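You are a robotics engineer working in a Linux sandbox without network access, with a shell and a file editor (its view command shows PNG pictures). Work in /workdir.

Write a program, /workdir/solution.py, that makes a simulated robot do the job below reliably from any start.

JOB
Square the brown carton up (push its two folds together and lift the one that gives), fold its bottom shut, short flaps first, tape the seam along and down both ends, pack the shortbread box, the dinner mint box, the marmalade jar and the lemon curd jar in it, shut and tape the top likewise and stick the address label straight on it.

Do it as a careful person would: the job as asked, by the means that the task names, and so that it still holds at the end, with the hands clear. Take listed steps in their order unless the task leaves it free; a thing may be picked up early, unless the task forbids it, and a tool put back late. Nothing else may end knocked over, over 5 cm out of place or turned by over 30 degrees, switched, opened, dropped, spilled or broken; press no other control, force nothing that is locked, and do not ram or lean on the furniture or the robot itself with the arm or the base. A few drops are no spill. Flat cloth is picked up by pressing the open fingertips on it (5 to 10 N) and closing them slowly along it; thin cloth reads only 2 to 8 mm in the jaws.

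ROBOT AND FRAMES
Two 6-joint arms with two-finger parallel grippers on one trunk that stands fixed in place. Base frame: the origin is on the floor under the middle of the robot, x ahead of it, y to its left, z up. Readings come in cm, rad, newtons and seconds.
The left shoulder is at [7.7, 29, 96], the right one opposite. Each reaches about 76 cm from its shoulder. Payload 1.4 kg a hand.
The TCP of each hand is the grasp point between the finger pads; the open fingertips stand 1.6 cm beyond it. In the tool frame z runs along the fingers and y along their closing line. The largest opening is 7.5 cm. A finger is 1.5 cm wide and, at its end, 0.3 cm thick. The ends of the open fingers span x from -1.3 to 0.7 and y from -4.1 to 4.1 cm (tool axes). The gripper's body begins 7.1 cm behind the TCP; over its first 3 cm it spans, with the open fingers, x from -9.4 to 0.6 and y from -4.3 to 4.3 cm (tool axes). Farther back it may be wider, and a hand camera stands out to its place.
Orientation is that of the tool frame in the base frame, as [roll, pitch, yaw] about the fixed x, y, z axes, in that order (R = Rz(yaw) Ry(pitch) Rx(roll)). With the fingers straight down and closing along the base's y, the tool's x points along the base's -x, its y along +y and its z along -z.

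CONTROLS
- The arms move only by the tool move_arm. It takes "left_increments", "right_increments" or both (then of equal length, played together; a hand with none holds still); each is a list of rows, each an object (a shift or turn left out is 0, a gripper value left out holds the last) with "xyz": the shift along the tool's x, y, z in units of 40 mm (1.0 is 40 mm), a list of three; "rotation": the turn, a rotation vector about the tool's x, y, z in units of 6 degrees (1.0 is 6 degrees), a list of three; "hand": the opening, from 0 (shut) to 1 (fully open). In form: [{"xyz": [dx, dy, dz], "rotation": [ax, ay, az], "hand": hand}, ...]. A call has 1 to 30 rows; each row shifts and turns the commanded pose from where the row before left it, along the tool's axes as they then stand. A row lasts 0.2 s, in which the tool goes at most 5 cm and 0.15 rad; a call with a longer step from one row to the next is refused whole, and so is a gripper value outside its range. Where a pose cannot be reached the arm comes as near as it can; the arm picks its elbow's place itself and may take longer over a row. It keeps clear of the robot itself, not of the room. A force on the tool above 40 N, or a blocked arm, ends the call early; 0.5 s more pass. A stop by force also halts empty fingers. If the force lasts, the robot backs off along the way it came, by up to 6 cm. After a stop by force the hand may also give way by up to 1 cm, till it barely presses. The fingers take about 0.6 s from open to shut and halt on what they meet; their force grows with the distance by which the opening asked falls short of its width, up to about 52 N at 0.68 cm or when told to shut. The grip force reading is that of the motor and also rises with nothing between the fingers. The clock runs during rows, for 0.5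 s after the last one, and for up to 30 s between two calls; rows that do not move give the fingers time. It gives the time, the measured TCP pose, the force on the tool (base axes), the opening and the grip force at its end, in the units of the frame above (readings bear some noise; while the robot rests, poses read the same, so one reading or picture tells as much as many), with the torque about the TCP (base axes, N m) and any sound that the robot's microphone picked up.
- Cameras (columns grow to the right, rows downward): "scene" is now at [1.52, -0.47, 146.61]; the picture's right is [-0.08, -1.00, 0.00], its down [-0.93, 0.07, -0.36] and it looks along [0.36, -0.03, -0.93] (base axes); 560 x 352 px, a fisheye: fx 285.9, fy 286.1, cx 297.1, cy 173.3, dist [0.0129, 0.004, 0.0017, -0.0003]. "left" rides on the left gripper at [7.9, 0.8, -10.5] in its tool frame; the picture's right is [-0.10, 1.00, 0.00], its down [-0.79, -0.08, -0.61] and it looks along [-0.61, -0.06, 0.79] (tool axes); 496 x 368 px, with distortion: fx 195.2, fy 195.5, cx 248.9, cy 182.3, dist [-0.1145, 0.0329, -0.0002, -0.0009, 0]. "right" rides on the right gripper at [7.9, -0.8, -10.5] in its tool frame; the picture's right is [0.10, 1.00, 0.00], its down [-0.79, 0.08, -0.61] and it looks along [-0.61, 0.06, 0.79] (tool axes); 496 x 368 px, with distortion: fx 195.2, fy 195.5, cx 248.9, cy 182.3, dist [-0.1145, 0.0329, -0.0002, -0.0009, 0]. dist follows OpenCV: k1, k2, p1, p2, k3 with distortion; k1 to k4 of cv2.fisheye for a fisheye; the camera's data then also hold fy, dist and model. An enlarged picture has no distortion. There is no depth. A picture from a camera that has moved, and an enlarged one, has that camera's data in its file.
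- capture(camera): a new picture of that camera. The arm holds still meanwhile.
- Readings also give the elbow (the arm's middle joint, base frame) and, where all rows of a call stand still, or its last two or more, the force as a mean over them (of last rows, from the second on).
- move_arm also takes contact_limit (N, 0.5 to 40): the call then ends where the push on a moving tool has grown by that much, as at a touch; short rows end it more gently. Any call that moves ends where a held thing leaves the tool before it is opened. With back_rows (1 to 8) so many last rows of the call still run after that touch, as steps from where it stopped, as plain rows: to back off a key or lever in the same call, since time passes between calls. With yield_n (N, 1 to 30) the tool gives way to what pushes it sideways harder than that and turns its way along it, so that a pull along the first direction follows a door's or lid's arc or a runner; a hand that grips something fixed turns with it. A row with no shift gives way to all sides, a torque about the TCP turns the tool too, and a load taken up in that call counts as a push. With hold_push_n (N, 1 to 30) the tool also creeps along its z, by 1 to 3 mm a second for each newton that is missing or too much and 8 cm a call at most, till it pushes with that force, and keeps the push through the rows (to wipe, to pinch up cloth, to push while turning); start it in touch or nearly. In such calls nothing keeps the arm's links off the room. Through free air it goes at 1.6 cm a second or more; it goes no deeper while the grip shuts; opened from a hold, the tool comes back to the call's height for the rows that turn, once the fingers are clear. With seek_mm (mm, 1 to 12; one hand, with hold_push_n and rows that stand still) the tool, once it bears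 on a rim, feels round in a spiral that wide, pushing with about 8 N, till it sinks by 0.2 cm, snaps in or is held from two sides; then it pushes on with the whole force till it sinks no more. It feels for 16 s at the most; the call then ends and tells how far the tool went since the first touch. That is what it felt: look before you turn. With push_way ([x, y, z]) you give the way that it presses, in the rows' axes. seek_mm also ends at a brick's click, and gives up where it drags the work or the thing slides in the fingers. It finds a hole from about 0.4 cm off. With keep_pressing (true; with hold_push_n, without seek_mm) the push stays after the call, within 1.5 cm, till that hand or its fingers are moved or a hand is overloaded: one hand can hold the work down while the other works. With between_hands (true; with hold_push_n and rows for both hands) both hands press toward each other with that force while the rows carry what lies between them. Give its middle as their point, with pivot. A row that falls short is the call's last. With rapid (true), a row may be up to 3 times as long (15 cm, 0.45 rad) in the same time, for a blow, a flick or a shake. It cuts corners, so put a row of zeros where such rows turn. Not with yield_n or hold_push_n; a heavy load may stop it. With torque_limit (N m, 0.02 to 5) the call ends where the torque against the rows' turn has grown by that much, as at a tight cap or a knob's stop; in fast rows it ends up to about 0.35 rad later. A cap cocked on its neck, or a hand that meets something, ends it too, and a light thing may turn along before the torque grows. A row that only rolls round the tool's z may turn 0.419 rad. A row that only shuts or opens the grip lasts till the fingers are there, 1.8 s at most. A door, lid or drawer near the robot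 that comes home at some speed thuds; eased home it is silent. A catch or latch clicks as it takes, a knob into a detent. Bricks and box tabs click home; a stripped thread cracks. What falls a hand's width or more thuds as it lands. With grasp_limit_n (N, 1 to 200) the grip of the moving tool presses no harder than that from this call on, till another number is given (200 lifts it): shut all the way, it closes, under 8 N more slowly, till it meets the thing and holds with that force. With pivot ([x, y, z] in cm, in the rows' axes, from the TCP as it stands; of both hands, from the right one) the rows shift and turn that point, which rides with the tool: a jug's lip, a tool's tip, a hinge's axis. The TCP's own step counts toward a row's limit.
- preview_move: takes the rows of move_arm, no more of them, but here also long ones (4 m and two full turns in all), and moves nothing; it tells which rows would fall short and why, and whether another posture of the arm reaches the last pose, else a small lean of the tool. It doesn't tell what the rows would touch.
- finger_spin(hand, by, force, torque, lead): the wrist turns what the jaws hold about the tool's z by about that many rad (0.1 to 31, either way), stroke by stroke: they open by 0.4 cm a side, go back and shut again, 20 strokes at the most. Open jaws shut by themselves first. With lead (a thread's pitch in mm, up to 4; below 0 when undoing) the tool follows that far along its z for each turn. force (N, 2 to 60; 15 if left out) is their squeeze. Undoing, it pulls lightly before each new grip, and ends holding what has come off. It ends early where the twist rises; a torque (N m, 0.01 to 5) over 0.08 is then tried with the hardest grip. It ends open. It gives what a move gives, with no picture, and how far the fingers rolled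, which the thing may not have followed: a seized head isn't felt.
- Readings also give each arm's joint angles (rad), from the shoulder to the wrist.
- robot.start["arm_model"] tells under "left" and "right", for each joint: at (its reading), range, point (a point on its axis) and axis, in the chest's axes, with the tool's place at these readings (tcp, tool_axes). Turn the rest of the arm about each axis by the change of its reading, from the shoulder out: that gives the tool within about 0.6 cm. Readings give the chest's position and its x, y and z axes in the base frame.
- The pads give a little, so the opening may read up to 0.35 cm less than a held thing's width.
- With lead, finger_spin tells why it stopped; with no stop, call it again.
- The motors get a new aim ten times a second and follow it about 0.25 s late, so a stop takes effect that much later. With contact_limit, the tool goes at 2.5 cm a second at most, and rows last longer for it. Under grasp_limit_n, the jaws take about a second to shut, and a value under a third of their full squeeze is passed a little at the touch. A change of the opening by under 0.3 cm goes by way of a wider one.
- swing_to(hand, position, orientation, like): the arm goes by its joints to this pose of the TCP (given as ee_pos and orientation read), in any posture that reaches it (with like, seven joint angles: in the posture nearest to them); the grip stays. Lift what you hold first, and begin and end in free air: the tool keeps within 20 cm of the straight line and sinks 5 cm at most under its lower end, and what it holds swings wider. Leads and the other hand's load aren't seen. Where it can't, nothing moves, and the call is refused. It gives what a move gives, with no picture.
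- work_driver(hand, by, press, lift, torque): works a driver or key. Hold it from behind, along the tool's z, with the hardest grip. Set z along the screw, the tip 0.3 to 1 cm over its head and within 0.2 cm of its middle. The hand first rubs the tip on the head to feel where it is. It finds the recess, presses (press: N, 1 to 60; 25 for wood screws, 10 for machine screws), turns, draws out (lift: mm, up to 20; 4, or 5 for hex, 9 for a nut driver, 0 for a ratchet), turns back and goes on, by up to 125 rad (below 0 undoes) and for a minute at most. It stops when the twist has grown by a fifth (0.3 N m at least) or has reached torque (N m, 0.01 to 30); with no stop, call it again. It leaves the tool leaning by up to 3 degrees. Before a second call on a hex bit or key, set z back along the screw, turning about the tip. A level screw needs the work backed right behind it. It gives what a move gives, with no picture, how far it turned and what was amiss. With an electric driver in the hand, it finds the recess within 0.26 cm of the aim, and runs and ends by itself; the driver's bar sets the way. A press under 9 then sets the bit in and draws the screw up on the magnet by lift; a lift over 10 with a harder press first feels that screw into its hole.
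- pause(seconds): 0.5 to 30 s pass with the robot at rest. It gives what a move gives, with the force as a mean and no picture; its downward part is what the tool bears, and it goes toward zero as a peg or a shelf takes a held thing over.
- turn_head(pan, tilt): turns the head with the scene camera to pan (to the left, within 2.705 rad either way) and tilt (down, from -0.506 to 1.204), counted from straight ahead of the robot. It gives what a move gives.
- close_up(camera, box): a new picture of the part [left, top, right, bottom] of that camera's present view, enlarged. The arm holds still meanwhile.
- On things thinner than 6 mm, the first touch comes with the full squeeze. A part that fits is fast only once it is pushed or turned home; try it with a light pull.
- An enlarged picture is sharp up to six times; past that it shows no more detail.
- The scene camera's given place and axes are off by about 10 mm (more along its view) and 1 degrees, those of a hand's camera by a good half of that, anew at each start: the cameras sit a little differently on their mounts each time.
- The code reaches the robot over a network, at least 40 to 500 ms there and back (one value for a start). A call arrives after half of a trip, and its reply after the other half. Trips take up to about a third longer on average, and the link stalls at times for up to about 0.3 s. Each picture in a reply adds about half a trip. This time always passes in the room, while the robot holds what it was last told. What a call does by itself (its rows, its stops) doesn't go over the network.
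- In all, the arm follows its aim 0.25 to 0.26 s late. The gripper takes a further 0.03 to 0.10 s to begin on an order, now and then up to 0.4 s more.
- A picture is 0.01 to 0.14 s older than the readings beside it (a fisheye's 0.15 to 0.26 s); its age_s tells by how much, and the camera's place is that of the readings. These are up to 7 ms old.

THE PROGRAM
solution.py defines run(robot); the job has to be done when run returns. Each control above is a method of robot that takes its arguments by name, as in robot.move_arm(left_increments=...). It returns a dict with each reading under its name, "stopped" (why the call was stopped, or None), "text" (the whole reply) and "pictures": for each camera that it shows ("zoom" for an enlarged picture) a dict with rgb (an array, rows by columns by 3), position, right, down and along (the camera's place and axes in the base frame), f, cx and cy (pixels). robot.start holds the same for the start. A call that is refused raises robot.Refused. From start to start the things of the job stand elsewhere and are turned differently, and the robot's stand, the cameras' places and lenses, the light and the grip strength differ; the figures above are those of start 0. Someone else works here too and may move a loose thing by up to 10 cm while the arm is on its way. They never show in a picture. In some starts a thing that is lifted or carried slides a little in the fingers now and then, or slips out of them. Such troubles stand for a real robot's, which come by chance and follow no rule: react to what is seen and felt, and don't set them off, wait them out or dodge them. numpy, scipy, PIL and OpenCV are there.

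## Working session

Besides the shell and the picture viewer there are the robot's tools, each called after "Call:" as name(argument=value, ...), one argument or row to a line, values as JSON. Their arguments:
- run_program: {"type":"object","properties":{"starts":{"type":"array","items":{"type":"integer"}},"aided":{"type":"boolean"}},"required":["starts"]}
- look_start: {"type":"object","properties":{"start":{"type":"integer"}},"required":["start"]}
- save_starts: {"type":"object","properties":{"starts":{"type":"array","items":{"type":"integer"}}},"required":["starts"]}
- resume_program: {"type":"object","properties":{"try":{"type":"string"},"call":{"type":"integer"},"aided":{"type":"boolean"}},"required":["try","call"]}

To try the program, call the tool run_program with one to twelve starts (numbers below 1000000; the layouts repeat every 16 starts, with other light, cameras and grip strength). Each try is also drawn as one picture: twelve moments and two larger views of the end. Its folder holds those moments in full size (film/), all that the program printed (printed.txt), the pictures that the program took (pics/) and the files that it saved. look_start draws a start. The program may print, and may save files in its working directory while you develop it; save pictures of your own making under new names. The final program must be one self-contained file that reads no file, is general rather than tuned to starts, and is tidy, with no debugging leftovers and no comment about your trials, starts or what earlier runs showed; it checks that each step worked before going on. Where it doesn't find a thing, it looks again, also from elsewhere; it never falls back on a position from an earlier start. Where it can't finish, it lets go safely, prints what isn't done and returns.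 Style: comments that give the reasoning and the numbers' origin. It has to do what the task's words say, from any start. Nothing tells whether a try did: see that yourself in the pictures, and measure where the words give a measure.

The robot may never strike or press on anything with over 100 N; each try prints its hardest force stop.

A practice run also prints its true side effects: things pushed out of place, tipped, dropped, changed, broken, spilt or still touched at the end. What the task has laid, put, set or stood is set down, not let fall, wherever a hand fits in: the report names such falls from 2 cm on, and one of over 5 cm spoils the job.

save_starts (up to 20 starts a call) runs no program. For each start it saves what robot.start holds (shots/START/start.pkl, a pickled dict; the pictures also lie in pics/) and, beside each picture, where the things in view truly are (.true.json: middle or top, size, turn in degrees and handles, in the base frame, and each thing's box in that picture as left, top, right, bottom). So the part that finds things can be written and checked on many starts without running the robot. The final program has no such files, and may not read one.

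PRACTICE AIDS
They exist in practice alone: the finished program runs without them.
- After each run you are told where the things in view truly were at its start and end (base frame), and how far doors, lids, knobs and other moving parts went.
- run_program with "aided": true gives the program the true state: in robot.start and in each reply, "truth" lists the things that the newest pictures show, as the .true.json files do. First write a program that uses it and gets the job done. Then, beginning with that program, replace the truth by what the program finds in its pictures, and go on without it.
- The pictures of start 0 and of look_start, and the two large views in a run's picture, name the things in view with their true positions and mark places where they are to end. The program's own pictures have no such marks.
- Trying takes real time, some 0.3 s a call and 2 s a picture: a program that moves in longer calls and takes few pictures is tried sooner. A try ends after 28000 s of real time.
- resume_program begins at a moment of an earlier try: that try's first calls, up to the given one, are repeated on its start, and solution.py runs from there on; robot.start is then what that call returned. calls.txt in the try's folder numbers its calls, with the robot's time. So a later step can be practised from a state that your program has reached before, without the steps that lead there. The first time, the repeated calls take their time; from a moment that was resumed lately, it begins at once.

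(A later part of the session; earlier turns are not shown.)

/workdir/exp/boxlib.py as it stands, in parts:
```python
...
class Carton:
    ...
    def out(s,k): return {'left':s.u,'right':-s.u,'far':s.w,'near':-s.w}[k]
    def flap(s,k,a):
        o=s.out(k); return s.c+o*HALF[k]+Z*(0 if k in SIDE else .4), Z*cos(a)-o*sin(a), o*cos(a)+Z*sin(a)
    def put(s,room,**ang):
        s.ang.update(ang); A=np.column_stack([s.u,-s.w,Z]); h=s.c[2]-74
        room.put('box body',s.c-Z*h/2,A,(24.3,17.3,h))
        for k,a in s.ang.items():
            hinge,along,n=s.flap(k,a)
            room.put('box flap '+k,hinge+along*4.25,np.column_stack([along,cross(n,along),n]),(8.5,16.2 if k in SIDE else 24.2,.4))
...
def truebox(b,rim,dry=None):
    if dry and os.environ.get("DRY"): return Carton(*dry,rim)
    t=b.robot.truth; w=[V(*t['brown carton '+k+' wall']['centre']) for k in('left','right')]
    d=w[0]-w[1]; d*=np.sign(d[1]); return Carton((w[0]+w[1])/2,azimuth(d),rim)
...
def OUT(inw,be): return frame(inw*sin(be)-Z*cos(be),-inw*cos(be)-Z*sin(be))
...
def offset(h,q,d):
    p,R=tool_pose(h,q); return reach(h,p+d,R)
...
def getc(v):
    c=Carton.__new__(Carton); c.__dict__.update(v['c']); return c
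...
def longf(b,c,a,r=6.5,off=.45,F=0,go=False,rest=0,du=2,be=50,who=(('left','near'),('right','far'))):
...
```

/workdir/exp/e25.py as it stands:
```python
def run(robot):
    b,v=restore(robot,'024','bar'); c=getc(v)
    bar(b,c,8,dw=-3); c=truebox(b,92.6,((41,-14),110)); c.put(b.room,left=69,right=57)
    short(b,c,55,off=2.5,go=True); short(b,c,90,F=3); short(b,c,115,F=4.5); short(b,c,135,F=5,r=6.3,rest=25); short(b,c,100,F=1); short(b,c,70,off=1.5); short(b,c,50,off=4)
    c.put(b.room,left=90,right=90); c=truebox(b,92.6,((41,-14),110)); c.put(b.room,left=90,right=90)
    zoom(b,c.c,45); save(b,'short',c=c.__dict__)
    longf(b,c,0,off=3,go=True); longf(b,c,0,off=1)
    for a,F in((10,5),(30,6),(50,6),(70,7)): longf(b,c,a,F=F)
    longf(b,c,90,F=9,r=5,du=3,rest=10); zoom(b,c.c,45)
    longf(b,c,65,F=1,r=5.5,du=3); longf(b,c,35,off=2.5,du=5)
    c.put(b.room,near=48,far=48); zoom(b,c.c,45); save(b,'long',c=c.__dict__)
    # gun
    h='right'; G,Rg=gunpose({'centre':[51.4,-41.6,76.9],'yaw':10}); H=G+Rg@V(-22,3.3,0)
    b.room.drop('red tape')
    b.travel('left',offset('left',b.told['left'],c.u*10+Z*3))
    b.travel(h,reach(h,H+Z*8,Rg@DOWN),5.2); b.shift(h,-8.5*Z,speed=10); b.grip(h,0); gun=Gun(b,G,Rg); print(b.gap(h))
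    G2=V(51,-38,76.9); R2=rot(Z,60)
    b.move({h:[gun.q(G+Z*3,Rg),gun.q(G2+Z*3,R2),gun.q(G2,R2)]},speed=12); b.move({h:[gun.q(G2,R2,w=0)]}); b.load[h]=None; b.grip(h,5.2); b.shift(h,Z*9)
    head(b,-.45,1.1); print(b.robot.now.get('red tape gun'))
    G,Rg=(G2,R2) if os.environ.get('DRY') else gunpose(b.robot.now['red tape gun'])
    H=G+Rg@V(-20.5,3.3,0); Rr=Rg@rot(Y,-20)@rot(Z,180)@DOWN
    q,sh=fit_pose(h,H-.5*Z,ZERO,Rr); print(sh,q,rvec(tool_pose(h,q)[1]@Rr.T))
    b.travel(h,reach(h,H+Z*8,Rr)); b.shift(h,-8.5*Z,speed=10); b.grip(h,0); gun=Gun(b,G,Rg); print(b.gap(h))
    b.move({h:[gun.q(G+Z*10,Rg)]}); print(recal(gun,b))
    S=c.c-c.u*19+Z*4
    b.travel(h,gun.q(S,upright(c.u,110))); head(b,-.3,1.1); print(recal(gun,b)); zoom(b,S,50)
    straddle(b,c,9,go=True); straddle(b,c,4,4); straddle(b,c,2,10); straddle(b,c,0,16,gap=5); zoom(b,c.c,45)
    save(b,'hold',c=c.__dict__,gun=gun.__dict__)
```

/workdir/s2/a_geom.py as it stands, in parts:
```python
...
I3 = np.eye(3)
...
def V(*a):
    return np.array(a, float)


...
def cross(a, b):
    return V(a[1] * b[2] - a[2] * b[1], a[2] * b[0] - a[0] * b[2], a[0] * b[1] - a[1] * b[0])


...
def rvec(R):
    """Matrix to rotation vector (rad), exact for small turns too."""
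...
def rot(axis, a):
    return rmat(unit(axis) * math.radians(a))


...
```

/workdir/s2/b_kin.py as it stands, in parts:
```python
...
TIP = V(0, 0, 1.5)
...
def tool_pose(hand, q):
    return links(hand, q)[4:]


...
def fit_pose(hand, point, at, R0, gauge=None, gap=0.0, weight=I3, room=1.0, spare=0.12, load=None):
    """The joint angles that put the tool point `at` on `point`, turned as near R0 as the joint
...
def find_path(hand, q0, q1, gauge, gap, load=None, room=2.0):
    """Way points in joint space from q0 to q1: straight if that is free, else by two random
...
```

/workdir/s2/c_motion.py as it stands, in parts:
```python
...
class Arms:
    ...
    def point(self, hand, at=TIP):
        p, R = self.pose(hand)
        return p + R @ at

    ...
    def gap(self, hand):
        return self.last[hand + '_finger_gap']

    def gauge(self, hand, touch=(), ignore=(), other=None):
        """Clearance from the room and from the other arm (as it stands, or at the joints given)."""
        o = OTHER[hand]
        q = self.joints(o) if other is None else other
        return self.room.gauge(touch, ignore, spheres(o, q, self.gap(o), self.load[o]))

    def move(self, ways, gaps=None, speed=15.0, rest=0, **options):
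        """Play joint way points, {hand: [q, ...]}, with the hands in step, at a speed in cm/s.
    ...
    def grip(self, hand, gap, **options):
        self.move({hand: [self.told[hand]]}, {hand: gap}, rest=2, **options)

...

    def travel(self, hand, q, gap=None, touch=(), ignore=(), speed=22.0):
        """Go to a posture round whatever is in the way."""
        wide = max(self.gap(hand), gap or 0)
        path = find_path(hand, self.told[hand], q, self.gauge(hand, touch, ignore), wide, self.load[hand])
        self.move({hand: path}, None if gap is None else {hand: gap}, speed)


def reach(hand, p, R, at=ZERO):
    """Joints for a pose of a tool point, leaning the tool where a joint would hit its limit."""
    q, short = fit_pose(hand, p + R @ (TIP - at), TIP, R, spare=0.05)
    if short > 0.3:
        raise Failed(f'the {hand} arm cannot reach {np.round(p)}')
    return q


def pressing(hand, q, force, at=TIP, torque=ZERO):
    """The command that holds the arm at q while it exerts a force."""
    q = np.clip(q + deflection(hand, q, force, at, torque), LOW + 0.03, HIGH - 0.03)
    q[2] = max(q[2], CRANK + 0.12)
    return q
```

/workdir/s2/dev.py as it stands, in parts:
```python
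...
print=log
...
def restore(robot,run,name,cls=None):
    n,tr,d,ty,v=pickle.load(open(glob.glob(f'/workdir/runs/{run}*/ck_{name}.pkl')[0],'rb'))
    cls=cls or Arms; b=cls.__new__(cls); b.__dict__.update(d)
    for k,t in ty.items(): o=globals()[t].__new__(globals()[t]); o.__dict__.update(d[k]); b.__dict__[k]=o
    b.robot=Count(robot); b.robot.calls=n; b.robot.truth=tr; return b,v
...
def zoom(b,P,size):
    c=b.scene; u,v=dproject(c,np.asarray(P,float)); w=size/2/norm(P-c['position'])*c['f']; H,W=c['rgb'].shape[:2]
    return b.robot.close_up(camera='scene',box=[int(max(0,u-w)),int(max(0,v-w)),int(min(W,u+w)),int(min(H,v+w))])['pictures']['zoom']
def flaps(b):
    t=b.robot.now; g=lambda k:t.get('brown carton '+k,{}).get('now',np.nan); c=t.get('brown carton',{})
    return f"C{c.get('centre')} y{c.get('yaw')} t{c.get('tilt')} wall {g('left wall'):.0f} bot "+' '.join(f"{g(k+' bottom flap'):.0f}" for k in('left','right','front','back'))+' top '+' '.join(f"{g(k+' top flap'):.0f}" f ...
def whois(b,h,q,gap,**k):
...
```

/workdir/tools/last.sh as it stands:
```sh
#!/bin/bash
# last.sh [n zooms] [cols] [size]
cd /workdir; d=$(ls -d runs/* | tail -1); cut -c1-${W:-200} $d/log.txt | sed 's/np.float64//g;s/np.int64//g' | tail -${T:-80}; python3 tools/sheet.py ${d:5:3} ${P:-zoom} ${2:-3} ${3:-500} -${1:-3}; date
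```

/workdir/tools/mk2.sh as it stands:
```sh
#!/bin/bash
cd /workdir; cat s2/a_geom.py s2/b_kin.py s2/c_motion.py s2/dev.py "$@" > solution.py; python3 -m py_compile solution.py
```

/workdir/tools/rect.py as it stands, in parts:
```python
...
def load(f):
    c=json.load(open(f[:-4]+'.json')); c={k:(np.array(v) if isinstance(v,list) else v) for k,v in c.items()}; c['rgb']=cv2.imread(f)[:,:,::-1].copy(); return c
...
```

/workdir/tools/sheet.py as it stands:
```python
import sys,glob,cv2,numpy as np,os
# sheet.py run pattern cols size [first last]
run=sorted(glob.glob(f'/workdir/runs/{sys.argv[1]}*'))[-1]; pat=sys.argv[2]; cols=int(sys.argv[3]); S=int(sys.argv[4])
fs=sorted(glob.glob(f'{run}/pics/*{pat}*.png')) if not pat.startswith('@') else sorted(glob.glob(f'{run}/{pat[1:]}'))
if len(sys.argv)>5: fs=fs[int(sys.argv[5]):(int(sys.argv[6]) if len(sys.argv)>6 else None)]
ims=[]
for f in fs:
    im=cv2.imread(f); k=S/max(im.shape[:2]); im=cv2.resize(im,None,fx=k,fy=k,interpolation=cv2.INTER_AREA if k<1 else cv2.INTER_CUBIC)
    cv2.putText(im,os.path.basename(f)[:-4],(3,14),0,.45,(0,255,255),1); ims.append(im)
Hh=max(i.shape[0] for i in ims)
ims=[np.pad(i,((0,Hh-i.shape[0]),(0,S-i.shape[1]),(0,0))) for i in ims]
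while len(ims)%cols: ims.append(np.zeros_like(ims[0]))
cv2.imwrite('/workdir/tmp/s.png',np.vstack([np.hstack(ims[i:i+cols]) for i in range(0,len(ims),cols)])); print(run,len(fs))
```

View /workdir/tmp/s.png

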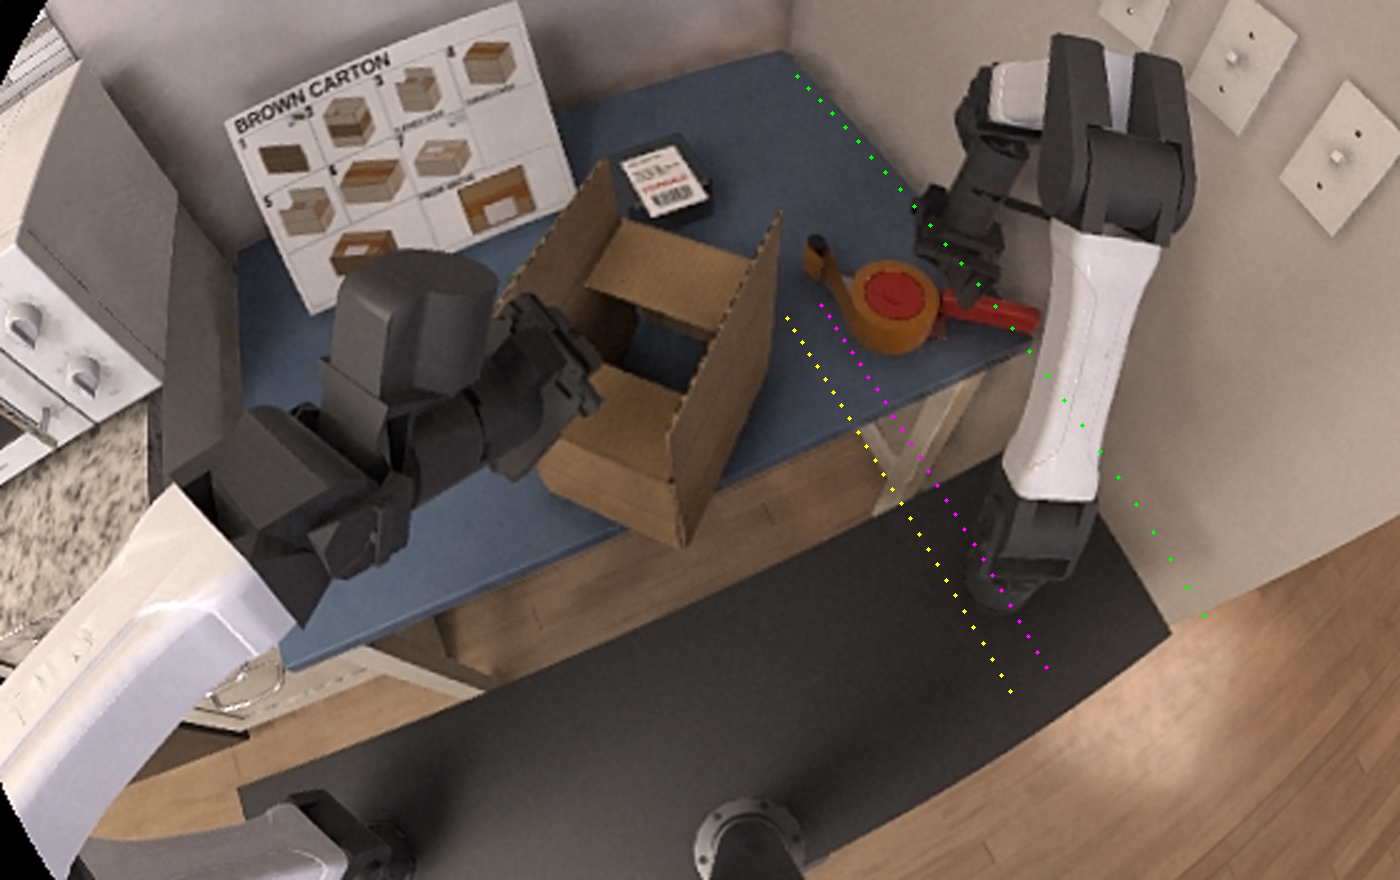

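View /workdir/runs/029_start0/film.png

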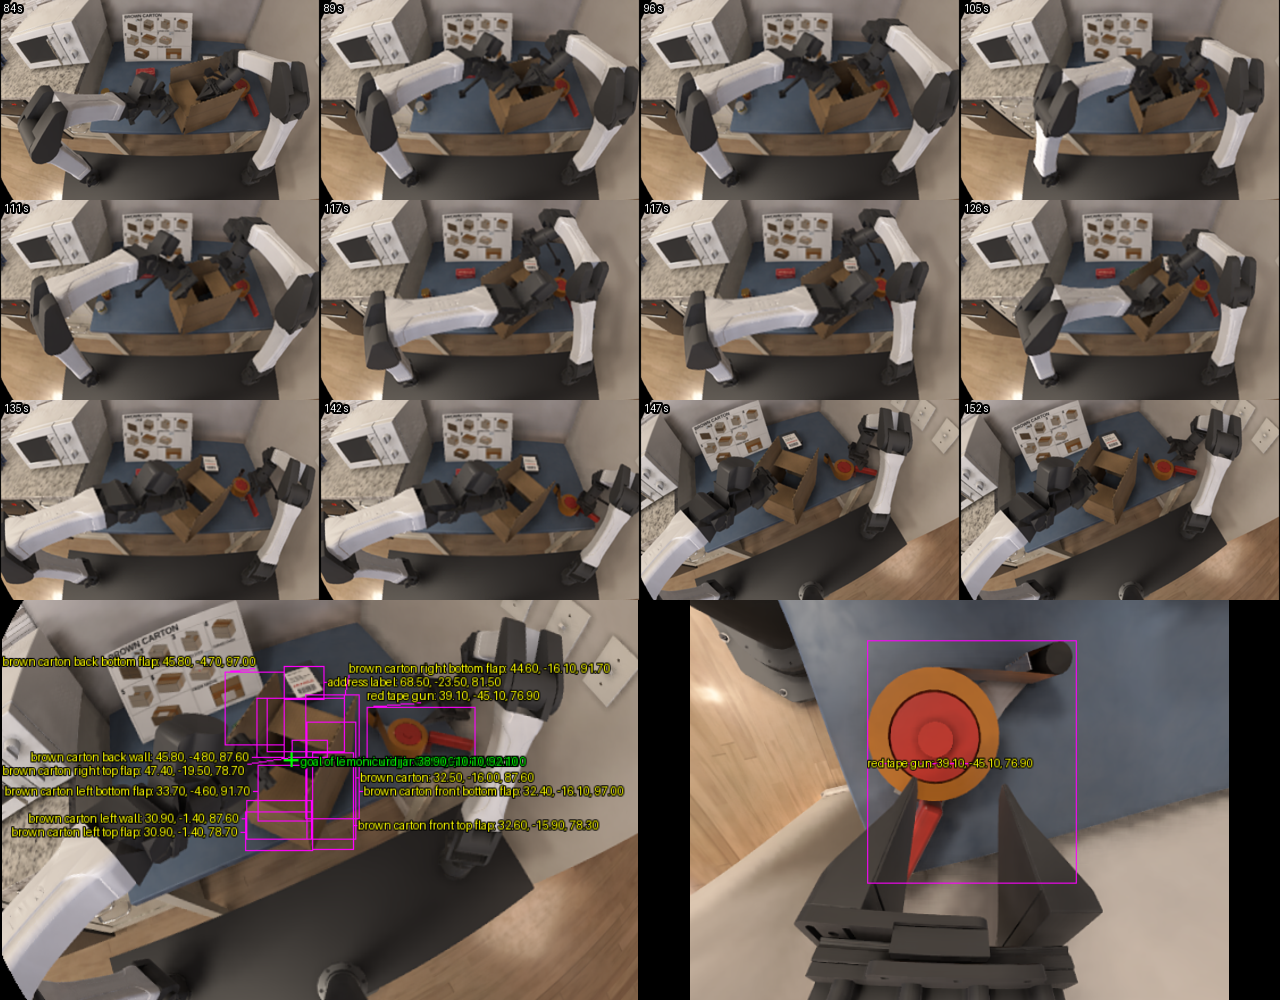

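```bash
cd /workdir; python3 - <<'E'
import re
p='s2/c_motion.py'; s=open(p).read()
old=s[s.index('    def travel('):s.index('def reach(')]
new='''    def travel(self, hand, q, gap=None, touch=(), ignore=(), speed=22.0):
        """Go to a posture round whatever is in the way, with the fingers at the narrower of
        their present opening and the one asked for."""
        now = self.gap(hand)
        if gap is not None and gap < now - 0.5:
            self.grip(hand, gap)
        narrow = now if gap is None else min(now, gap)
        path = find_path(hand, self.told[hand], q, self.gauge(hand, touch, ignore), narrow, self.load[hand])
        self.move({hand: path}, speed=speed)
        if gap is not None and gap > now + 0.5:
            self.grip(hand, gap)


'''
open(p,'w').write(s.replace(old,new))
p='exp/e25.py'; s=open(p).read()
a=s.index("    b,v=restore"); z=s.index("    longf(b,c,0,off=3")
s=s[:a]+"    b,v=restore(robot,'029','short'); c=getc(v); b.room.put('wall',V(50,-66,100),I3,(110,10,100))\n"+s[z:]
s=s.replace("G2=V(51,-38,76.9); R2=rot(Z,60)","G2=V(55,-36,76.9); R2=rot(Z,58)").replace("Rg@rot(Y,-20)@rot(Z,180)","Rg@rot(Y,-5)@rot(Z,180)").replace("print(sh,q,rvec(tool_pose(h,q)[1]@Rr.T))","print(sh,q,rvec(tool_pose(h,q)[1]@Rr.T),whois(b,h,q,5,ignore=['table']))")
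s=s.replace("c.put(b.room,near=48,far=48)","c=truebox(b,92.6,((41,-14),110)); c.put(b.room,left=90,right=90,near=48,far=48)")
open('exp/e26.py','w').write(s)
E
for w in "(('left','far'),('right','near'))" "(('left','near'),('right','far'))"; do sed -i "s/who=.*):$/who=$w):/" exp/boxlib.py; tools/mk2.sh exp/boxlib.py exp/gun2.py exp/e26.py; python3 tools/dry2.py 0; cat tmp/log.txt | sed 's/np.float64//g;s/np.int64//g;s/array//g;s/C\[.*top 0 nan 0 1//' | cut -c1-220; done
```

```text
dry ok 65 s 33 calls
long 0 0  [([ 0.01, -0.04, -0.09]), ([-0.04,  0.08, -0.16])] [((0.0), ([-2., -2.,  2.])), ((0.0), ([-4.,  0., -7.])), (4.0, 'box flap far', '56')]
long 0 0  [([ 0.01, -0.05, -0.09]), ([-0.04,  0.07, -0.17])] [((0.0), ([-1., -1.,  1.])), ((0.0), ([-3., -0., -6.])), (3.4, 'box flap far', '56')]
long 10 5  [([-3.48, -1.09, -0.58]), ([2.47, 0.23, 0.51])] [((0.0), ([0., 0., 0.])), ((0.0), ([-2., -0., -5.])), (2.4, 'box flap far', '46')]
long 30 6  [([-3.94, -0.54, -2.02]), ([ 2.37, -0.12, -0.23])] [((0.0), ([0., 0., 0.])), ((0.0), ([-2., -0., -4.])), (1.8, 'box flap far', '46')]
long 50 6  [([-3.32,  0.29, -3.15]), ([ 1.43, -0.5 , -1.14])] [((0.0), ([0., 0., 0.])), ((0.0), ([-1., -0., -4.])), (2.0, 'box flap far', '45')]
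long 70 7  [([-2.78,  1.32, -4.47]), ([ 0.26, -0.98, -2.17])] [((0.0), ([ 0., -0.,  0.])), ((0.0), ([-1., -0., -3.])), (1.5, 'box flap far', '47')]
long 90 9  [([-1.78,  2.64, -5.85]), ([-1.76, -1.57, -3.23])] [((0.0), ([0., 0., 0.])), ((0.0), ([-2., -0., -5.])), (-0.5, 'box flap far', '47')]
long 65 1  [([-0.42,  0.09, -0.71]), ([ 0.03, -0.09, -0.46])] [((0.0), ([ 0.,  0., -0.])), ((0.0), ([-2., -0., -5.])), (4.7, 'box flap far', '56')]
long 35 0  [([ 0.01, -0.06, -0.08]), ([-0.05,  0.05, -0.2 ])] [((0.0), ([0., 0., 0.])), ((0.0), ([-5.,  1., -9.])), (6.2, 'box flap far', '44')]
== ckpt long call 93 t 21.8
0.0
None
0.0 [-0.69  0.81  1.6   0.74  1.48  1.44] [-0. -0.  0.] [(-3.7, 'wall', '60'), (10.3, 'deck', '68')]
0.0
nocal
nocal
straddle 9 0 0.0  [ 0.02 -0.08 -0.06]
straddle 4 4 0.0  [-0.95  1.16 -2.4 ]
straddle 2 10 0.0  [-2.7   3.32 -5.54]
straddle 0 16 0.0  [-4.8   5.83 -8.18]
== ckpt hold call 118 t 65.2
dry ok 65 s 33 calls
long 0 0  [([ 0.03, -0.09, -0.07]), ([-0.  , -0.04, -0.33])] [((0.0), ([0., 0., 0.])), ((0.0), ([ -0., -11., -31.])), (4.2, 'box flap near', '56')]
long 0 0  [([ 0.03, -0.09, -0.07]), ([-0.  , -0.03, -0.31])] [((0.0), ([-0., -0., -0.])), ((0.0), ([  5., -18., -20.])), (3.4, 'box flap near', '56')]
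long 10 5  [([ 2.57,  1.87, -0.27]), ([-2.28, -0.53, -0.97])] [((0.0), ([-0., -0., -0.])), ((0.0), ([  4., -18., -19.])), (2.9, 'box flap near', '45')]
long 30 6  [([ 2.14,  2.75, -1.95]), ([-2.46, -0.97, -1.74])] [((0.0), ([-0., -0.,  0.])), ((0.0), ([  3., -17., -18.])), (2.4, 'box flap near', '46')]
long 50 6  [([ 0.86,  2.95, -3.41]), ([-2.43, -1.22, -2.08])] [((0.0), ([-0., -0., -0.])), ((0.0), ([  1., -16., -16.])), (2.2, 'box flap near', '46')]
long 70 7  [([-0.75,  3.4 , -5.15]), ([-1.64, -1.41, -2.6 ])] [((0.0), ([ 0.,  0., -0.])), ((0.0), ([  0., -14., -14.])), (1.9, 'box flap near', '47')]
long 90 9  [([-3.09,  4.05, -7.02]), ([-0.32, -1.49, -3.46])] [((0.0), ([-0., -0.,  0.])), ((0.0), ([ -0., -14., -13.])), (0.3, 'box flap near', '45')]
long 65 1  [([-0.01,  0.41, -0.78]), ([-0.32, -0.2 , -0.64])] [((0.0), ([-0.,  0., -0.])), ((0.0), ([  1., -15., -15.])), (4.9, 'box flap near', '56')]
long 35 0  [([ 0.02, -0.09, -0.06]), ([-0.02, -0.02, -0.3 ])] [((0.0), ([ 0.,  0., -0.])), ((0.0), ([  3., -20., -21.])), (6.2, 'box flap near', '47')]
== ckpt long call 93 t 22.4
0.0
None
0.0 [-0.69  0.81  1.6   0.74  1.48  1.44] [-0. -0.  0.] [(-3.7, 'wall', '60'), (10.3, 'deck', '68')]
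0.0
nocal
nocal
straddle 9 0 0.0  [ 0.02 -0.08 -0.06]
straddle 4 4 0.0  [-0.95  1.16 -2.4 ]
straddle 2 10 0.0  [-2.7   3.32 -5.54]
straddle 0 16 0.0  [-4.8   5.83 -8.18]
== ckpt hold call 118 t 65.2
```

```bash
cd /workdir; sed -i "s/who=.*):$/who=(('left','far'),('right','near'))):/" exp/boxlib.py; sed -i 's/G2=V(55,-36,76.9); R2=rot(Z,58)/G2=V(53.5,-31,76.9); R2=rot(Z,54)/' exp/e26.py; tools/mk2.sh exp/boxlib.py exp/gun2.py exp/e26.py; python3 tools/dry2.py 0; grep wall\' tmp/log.txt
```

```text
dry ok 64 s 33 calls
0.0 [-0.61  0.63  1.95  0.57  1.48  1.59] [-0. -0.  0.] [(2.9, 'wall', '60'), (10.7, 'box body', '56')]
```

Call:
resume_program(
  try="029_start0",
  call=79,
  aided=true,
)

```text
start 0: the program ran to its end; ended at 176 s after 39 calls; force stops 0; side effects: gift tape gun is still touched; picture: runs/030_start0/film.png
truly, at the start (base frame, cm): shortbread box middle [65.5, 14.0, 75.8], turned 95.0 degrees; brown carton inside top [43.0, 0.0, 82.8], turned -90.0 degrees; dinner mint box middle [66.2, -5.2, 75.5], turned 116.0 degrees; marmalade jar middle [49.9, 34.3, 77.0], turned 111.0 degrees; lemon curd jar middle [41.6, 35.6, 77.0], turned -94.0 degrees; address label middle [68.5, -23.5, 81.5], turned -90.0 degrees; brown carton left bottom flap middle [38.5, 3.5, 74.9], turned to 0.0 degrees (shut 90.0, open 0.0); brown carton front bottom flap middle [38.1, 0.0, 74.2], turned to 0.0 degrees (shut 90.0, open 0.0); brown carton left wall middle [47.5, 3.5, 74.9], turned to 2.0 degrees (shut 90.0, open 0.0); red tape gun middle [51.4, -41.6, 76.9], turned 10.0 degrees; brown carton right bottom flap middle [38.5, -20.5, 74.5], turned to -0.0 degrees (shut 90.0, open 0.0); brown carton left top flap middle [56.5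, 3.5, 74.9], turned to 0.0 degrees (shut 90.0, open 0.0); brown carton back bottom flap middle [38.1, -17.0, 75.2], turned to 0.0 degrees (shut 90.0, open 0.0); brown carton back wall middle [47.5, -17.0, 75.2], turned to 178.0 degrees (shut 90.0, open 0.0); microwave timer dial middle [58.0, 46.6, 100.7], turned to 0.0 degrees (shut 0.0, open 300.0); microwave power dial middle [58.0, 46.6, 110.4], turned to 180.0 degrees (shut 0.0, open 180.0)
truly, at the end (base frame, cm): brown carton middle [27.9, -29.6, 87.6], turned -32.0 degrees; shortbread box middle [65.5, 14.0, 75.8], turned 95.0 degrees; brown carton inside top [32.6, -22.3, 92.1], turned -32.0 degrees; dinner mint box middle [66.2, -5.2, 75.5], turned 116.0 degrees; address label middle [68.5, -23.5, 81.5], turned -90.0 degrees; red tape gun middle [53.6, -39.0, 108.1], turned 119.0 degrees; brown carton back wall middle [37.7, -15.3, 87.6], turned to 92.2 degrees (shut 90.0, open 0.0); brown carton left wall middle [22.5, -16.0, 87.6], turned to 87.8 degrees (shut 90.0, open 0.0); brown carton back top flap middle [37.8, -15.2, 78.3], turned to -1.1 degrees (shut 90.0, open 0.0); brown carton left top flap middle [22.5, -16.0, 78.7], turned to 0.0 degrees (shut 90.0, open 0.0); brown carton left bottom flap middle [26.1, -18.4, 92.1], turned to 92.4 degrees (shut 90.0, open 0.0); brown carton back bottom flap middle [37.7, -15.4, 97.0], turned to 1.5 degrees (shut 90.0, open 0.0); brown carton front bottom flap middle [29.7, -26.9, 95.5], turned to 49.6 degrees (shut 90.0, open 0.0); brown carton right bottom flap middle [39.6, -26.5, 92.6], turned to 86.6 degrees (shut 90.0, open 0.0); brown carton front top flap middle [28.0, -29.5, 78.3], turned to 1.6 degrees (shut 90.0, open 0.0); brown carton right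 wall middle [43.1, -29.0, 87.6], turned to 87.8 degrees (shut 90.0, open 0.0)
truly, parts that move: brown carton left bottom flap turns from 90 (shut) to 0 (open) degrees: 0 at the start, 0 to 155.9 on the way, 92.4 at the end; brown carton front bottom flap turns from 90 (shut) to 0 (open) degrees: 0 at the start, -0.2 to 90.4 on the way, 49.6 at the end; brown carton left wall turns from 90 (shut) to 0 (open) degrees: 2 at the start, 2 to 91.9 on the way, 87.8 at the end; brown carton right bottom flap turns from 90 (shut) to 0 (open) degrees: -0 at the start, -0 to 144.9 on the way, 86.6 at the end; brown carton left top flap turns from 90 (shut) to 0 (open) degrees: 0 at the start, 0 to 0 on the way, 0 at the end; brown carton back bottom flap turns from 90 (shut) to 0 (open) degrees: 0 at the start, -1.3 to 10.2 on the way, 1.5 at the end; brown carton back wall turns from 90 (shut) to 0 (open) degrees: 178 at the start, 88.2 to 178 on the way, 92.2 at the end; microwave timer dial turns from 0 (shut) to 300 (open) degrees: 0 at the start, 0 to 0 on the way, 0 at the end
```

```bash
cd /workdir; W=170 tools/last.sh 4 4 480
```

```text
long 0 0 C[32.9, -16.3, 87.6] y-70.0 t90 wall 88 bot 98 99 -0 -1 top 0 nan 0 1 [array([ 0.02, -0.02,  0.3 ]), array([ 0.11, -0.23,  0.1 ])] [((0.0), array([-2.,
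long 0 0 C[32.9, -16.3, 87.6] y-70.0 t90 wall 88 bot 98 99 -0 -1 top 0 nan 0 1 [array([ 0.18,  0.22, -0.36]), array([-0.03, -0.23, -0.06])] [((0.0), array([-1.,
long 10 5 C[32.9, -16.9, 87.6] y-66.0 t90 wall 88 bot 98 98 11 7 top 0 nan 0 1 [array([-0.53,  0.38, -0.53]), array([ 0.68, -0.48, -0.05])] [((0.0), array([0., 
long 30 6 C[32.8, -17.0, 87.6] y-66.0 t90 wall 88 bot 98 98 26 10 top 0 nan 1 0 [array([ 0.96,  0.9 , -0.09]), array([-0.04, -0.66, -0.09])] [((0.0), array([0.,
long 50 6 C[32.1, -17.7, 87.6] y-63.0 t90 wall 88 bot 97 96 51 7 top nan -1 2 -2 [array([ 1.93,  1.44, -0.72]), array([-0.83, -0.74, -0.59])] [((0.0), array([0.
long 70 7 C[31.7, -17.9, 87.6] y-63.0 t90 wall 88 bot 97 96 76 10 top nan -1 5 -5 [array([2.57, 1.4 , 1.17]), array([-1.37, -0.79, -0.98])] [((0.0), array([ 0.,
long 90 9 C[31.2, -18.2, 87.6] y-63.0 t90 wall 88 bot 95 91 90 8 top nan -1 9 -8 [array([ 1.89, -0.04,  3.42]), array([-0.39, -0.24, -0.38])] [((0.0), array([0.
long 65 1 C[30.7, -18.8, 87.6] y-58.0 t90 wall 88 bot 93 89 72 2 top nan -1 2 -1 [array([0.64, 0.62, 1.35]), array([-0.31,  0.  , -0.2 ])] [((0.0), array([ 0., 
long 35 0 C[30.7, -19.0, 87.6] y-57.0 t90 wall 88 bot 93 87 50 2 top nan -1 2 -1 [array([ 0.07, -0.01,  0.47]), array([ 0.17,  0.1 , -0.28])] [((0.0), array([0.
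== ckpt long call 93 t 132.1
2.18
{'name': 'red tape gun', 'centre': [41.7, -39.5, 76.9], 'size': [30.7, 12.5, 5.8], 'yaw': 51.0, 'tilt': 0, 'foot_top_z': [74.0, 79.8], 'handles': [[37.1, -47.9, 76.9]]}
0.0 [-0.6   0.62  1.96  0.56  1.48  1.65] [0. 0. 0.] [(3.3, 'wall', '60'), (10.0, 'box body', '56')]
2.18
cal [ 0.98 -1.11 -0.43] [ 0.   1.1 -3.4]
cal [-0.02 -0.37 -0.19] [ 1.4 -1.5  1.6]
straddle 9 0 0.0 C[28.1, -29.0, 87.6] y-36.0 t90 wall 88 bot 92 87 50 2 top 0 nan nan -1 [-0.09  0.12 -0.52]
straddle 4 4 0.0 C[27.0, -29.2, 87.5] y-35.0 t88 wall 88 bot 92 87 50 2 top 0 nan nan -1 [-0.96  1.31 -1.96]
straddle 2 10 0.0 C[26.1, -29.3, 87.2] y-35.0 t85 wall 88 bot 92 87 50 2 top 0 nan nan -1 [-2.45  3.58 -5.22]
straddle 0 16 0.0 C[27.9, -29.6, 87.6] y-32.0 t90 wall 88 bot 92 87 50 2 top 0 nan nan -1 [-4.55  6.23 -7.85]
== ckpt hold call 118 t 175.6
/workdir/runs/030_start0 4
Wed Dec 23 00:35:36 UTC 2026
```

View /workdir/tmp/s.png

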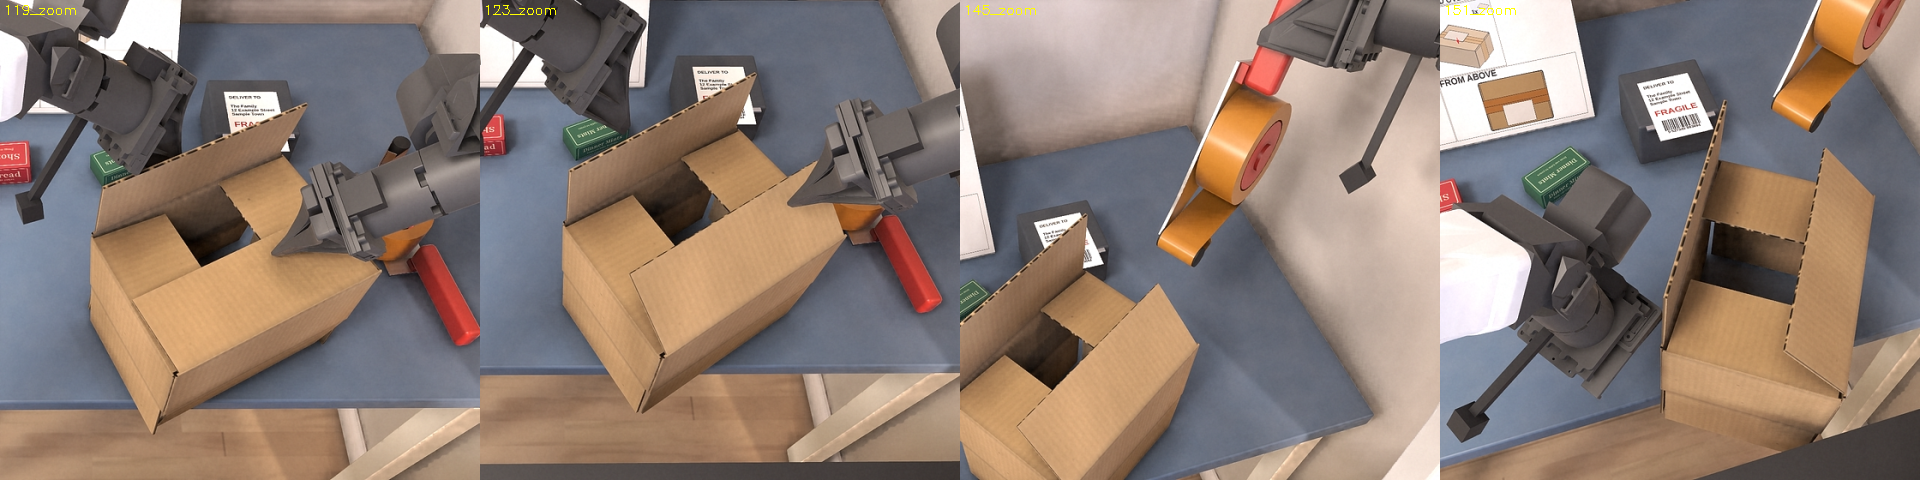

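```bash
cd /workdir; cat >> exp/boxlib.py <<'E'
def longservo(b,c,who=(('left','far'),('right','near')),be=50):
    def pose(h,k,a,off=.4):
        hinge,along,n=c.flap(k,a); p=hinge+np.interp(a,[30,90],[6.8,5.2])*along+off*n+c.out(h)*np.interp(a,[45,90],[.7,3])
        R=rot(cross(Z,c.out(k)),np.interp(a,[0,90],[5,20]))@OUT(-c.out(h),be)
        return fit_pose(h,p,TIP,R,b.room.gauge(touch=['box flap','box body'],ignore=['box flap']),0)[0],n
    c.put(b.room,near=0,far=0)
    for h,k in who: b.travel(h,pose(h,k,0,3)[0],0)
    b.move({h:[pose(h,k,0,1)[0]] for h,k in who},speed=8)
    A={h:0. for h,k in who}; F={h:4. for h,k in who}
    for it in range(14):
        w={}
        for h,k in who:
            q,n=pose(h,k,min(90,A[h]+14)); w[h]=[pressing(h,q,-F[h]*n)]
        b.move(w,speed=10)
        for h,k in who:
            d=b.point(h)-c.flap(k,0)[0]; a=math.degrees(math.atan2(-d@c.out(k),d[2]))+3
            gain=a-A[h]; A[h]=max(A[h],a) if not os.environ.get('DRY') else A[h]+14
            F[h]=min(16,max(3,F[h]+np.clip((12-gain)*.2,-1.5,2)))
        print('long',{h:(round(A[h]),round(F[h],1)) for h in A},flaps(b))
        if min(A.values())>80: break
    b.move({h:[pressing(h,pose(h,k,90)[0],-13*Z)] for h,k in who},speed=10,rest=10); print(flaps(b)); zoom(b,c.c,45)
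    b.move({h:[pose(h,k,65)[0],offset(h,pose(h,k,40,1.5)[0],Z*2+c.out(h)*3)] for h,k in who},speed=10); print(flaps(b))
E
python3 - <<'E'
s=open('/workdir/exp/e26.py').read()
a=s.index("    longf(b,c,0,off=3"); z=s.index("    c=truebox(b,92.6,((41,-14),110)); c.put(b.room,left=90,right=90,near=48")
s=s[:a]+"    longservo(b,c)\n"+s[z:]
s=s.replace("    # gun\n","    assert os.environ.get('DRY') or min(b.robot.now[f'brown carton {k} bottom flap']['now'] for k in('front','back'))>35\n")
open('/workdir/exp/e27.py','w').write(s)
E
tools/mk2.sh exp/boxlib.py exp/gun2.py exp/e27.py; python3 tools/dry2.py 0
```

```text
dry ok 65 s 34 calls
```

Call:
resume_program(
  try="029_start0",
  call=79,
  aided=true,
)

```text
start 0: the program crashed; ended at 135 s after 18 calls; force stops 0; side effects: none; picture: runs/031_start0/film.png
truly, at the start (base frame, cm): shortbread box middle [65.5, 14.0, 75.8], turned 95.0 degrees; brown carton inside top [43.0, 0.0, 82.8], turned -90.0 degrees; dinner mint box middle [66.2, -5.2, 75.5], turned 116.0 degrees; marmalade jar middle [49.9, 34.3, 77.0], turned 111.0 degrees; lemon curd jar middle [41.6, 35.6, 77.0], turned -94.0 degrees; address label middle [68.5, -23.5, 81.5], turned -90.0 degrees; brown carton left bottom flap middle [38.5, 3.5, 74.9], turned to 0.0 degrees (shut 90.0, open 0.0); brown carton front bottom flap middle [38.1, 0.0, 74.2], turned to 0.0 degrees (shut 90.0, open 0.0); brown carton left wall middle [47.5, 3.5, 74.9], turned to 2.0 degrees (shut 90.0, open 0.0); red tape gun middle [51.4, -41.6, 76.9], turned 10.0 degrees; brown carton right bottom flap middle [38.5, -20.5, 74.5], turned to -0.0 degrees (shut 90.0, open 0.0); brown carton left top flap middle [56.5, 3.5, 74.9], turned to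 0.0 degrees (shut 90.0, open 0.0); brown carton back bottom flap middle [38.1, -17.0, 75.2], turned to 0.0 degrees (shut 90.0, open 0.0); brown carton back wall middle [47.5, -17.0, 75.2], turned to 178.0 degrees (shut 90.0, open 0.0); microwave timer dial middle [58.0, 46.6, 100.7], turned to 0.0 degrees (shut 0.0, open 300.0); microwave power dial middle [58.0, 46.6, 110.4], turned to 180.0 degrees (shut 0.0, open 180.0)
truly, at the end (base frame, cm): brown carton middle [27.8, -21.9, 87.6], turned -56.0 degrees; shortbread box middle [65.5, 14.0, 75.8], turned 95.0 degrees; brown carton inside top [35.0, -17.1, 92.1], turned -56.0 degrees; dinner mint box middle [66.2, -5.2, 75.5], turned 116.0 degrees; marmalade jar middle [49.9, 34.3, 77.0], turned 111.0 degrees; address label middle [68.5, -23.5, 81.5], turned -90.0 degrees; brown carton back bottom flap middle [42.4, -12.7, 97.0], turned to 1.3 degrees (shut 90.0, open 0.0); brown carton front bottom flap middle [30.6, -20.1, 95.5], turned to 50.5 degrees (shut 90.0, open 0.0); brown carton right bottom flap middle [39.7, -23.7, 92.6], turned to 85.7 degrees (shut 90.0, open 0.0); brown carton back wall middle [42.5, -12.7, 87.6], turned to 92.2 degrees (shut 90.0, open 0.0); brown carton left bottom flap middle [30.6, -10.9, 92.1], turned to 92.7 degrees (shut 90.0, open 0.0); brown carton right wall middle [42.0, -27.4, 87.6], turned to 87.8 degrees (shut 90.0, open 0.0); brown carton left wall middle [28.3, -7.2, 87.6], turned to 87.8 degrees (shut 90.0, open 0.0); brown carton back top flap middle [42.6, -12.6, 78.3], turned to -1.1 degrees (shut 90.0, open 0.0); brown carton right top flap middle [42.0, -27.5, 78.7], turned to -1.1 degrees (shut 90.0, open 0.0); brown carton front top flap middle [27.9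, -21.9, 78.3], turned to 1.2 degrees (shut 90.0, open 0.0)
truly, parts that move: brown carton left bottom flap turns from 90 (shut) to 0 (open) degrees: 0 at the start, 0 to 98.2 on the way, 92.7 at the end; brown carton front bottom flap turns from 90 (shut) to 0 (open) degrees: 0 at the start, -0.2 to 90.4 on the way, 50.5 at the end; brown carton left wall turns from 90 (shut) to 0 (open) degrees: 2 at the start, 2 to 92.1 on the way, 87.8 at the end; brown carton right bottom flap turns from 90 (shut) to 0 (open) degrees: -0 at the start, -0 to 98.7 on the way, 85.7 at the end; brown carton left top flap turns from 90 (shut) to 0 (open) degrees: 0 at the start, 0 to 0 on the way, 0 at the end; brown carton back bottom flap turns from 90 (shut) to 0 (open) degrees: 0 at the start, -1.3 to 14.7 on the way, 1.3 at the end; brown carton back wall turns from 90 (shut) to 0 (open) degrees: 178 at the start, 87.9 to 178 on the way, 92.2 at the end; microwave timer dial turns from 0 (shut) to 300 (open) degrees: 0 at the start, 0 to 0 on the way, 0 at the end
Traceback (most recent call last):
  File "solution.py", line 592, in run
    assert os.environ.get('DRY') or min(b.robot.now[f'brown carton {k} bottom flap']['now'] for k in('front','back'))>35
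           ^^^^^^^^^^^^^^^^^^^^^^^^^^^^^^^^^^^^^^^^^^^^^^^^^^^^^^^^^^^^^^^^^^^^^^^^^^^^^^^^^^^^^^^^^^^^^^^^^^^^^^^^^^^^^
AssertionError
```

```bash
cd /workdir; W=170 tools/last.sh 4 4 480
```

```text
long {'left': (16, (3.3)), 'right': (14, (3.5))} C[33.0, -16.7, 87.6] y-67.0 t90 wall 88 bot 95 95 12 12 top nan nan 0 1
long {'left': (17, (5.3)), 'right': (19, (5.0))} C[33.0, -16.7, 87.6] y-67.0 t90 wall 88 bot 95 95 16 14 top nan nan 0 1
long {'left': (19, (7.3)), 'right': (24, (6.3))} C[33.0, -16.7, 87.6] y-67.0 t90 wall 88 bot 95 95 21 14 top nan nan 0 1
long {'left': (23, (8.8)), 'right': (34, (6.8))} C[32.8, -16.8, 87.6] y-67.0 t90 wall 88 bot 95 95 34 15 top nan nan 2 -1
long {'left': (45, (7.3)), 'right': (49, (6.2))} C[31.0, -18.7, 87.6] y-60.0 t90 wall 88 bot 95 95 60 7 top nan nan 5 -2
long {'left': (55, (7.9)), 'right': (66, (5.3))} C[30.5, -19.5, 87.6] y-58.0 t90 wall 88 bot 93 88 74 6 top nan nan 4 -4
long {'left': (59, (9.5)), 'right': (85, (3.8))} C[29.8, -19.9, 87.6] y-60.0 t90 wall 91 bot 93 89 84 7 top nan -1 nan -5
long {'left': (63, (11.0)), 'right': (92, (4.9))} C[29.1, -20.0, 87.6] y-62.0 t90 wall 92 bot 93 90 84 7 top nan -1 nan -7
long {'left': (131, (9.5)), 'right': (95, (6.5))} C[28.4, -21.5, 87.6] y-55.0 t90 wall 89 bot 93 89 82 1 top 0 nan nan -2
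C[27.7, -22.1, 87.6] y-56.0 t90 wall 89 bot 93 98 90 1 top 0 nan nan -2
C[27.8, -21.9, 87.6] y-56.0 t90 wall 88 bot 93 86 50 1 top nan -1 nan -1
== ckpt long call 97 t 135.3
/workdir/runs/031_start0 3
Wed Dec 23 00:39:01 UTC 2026
```

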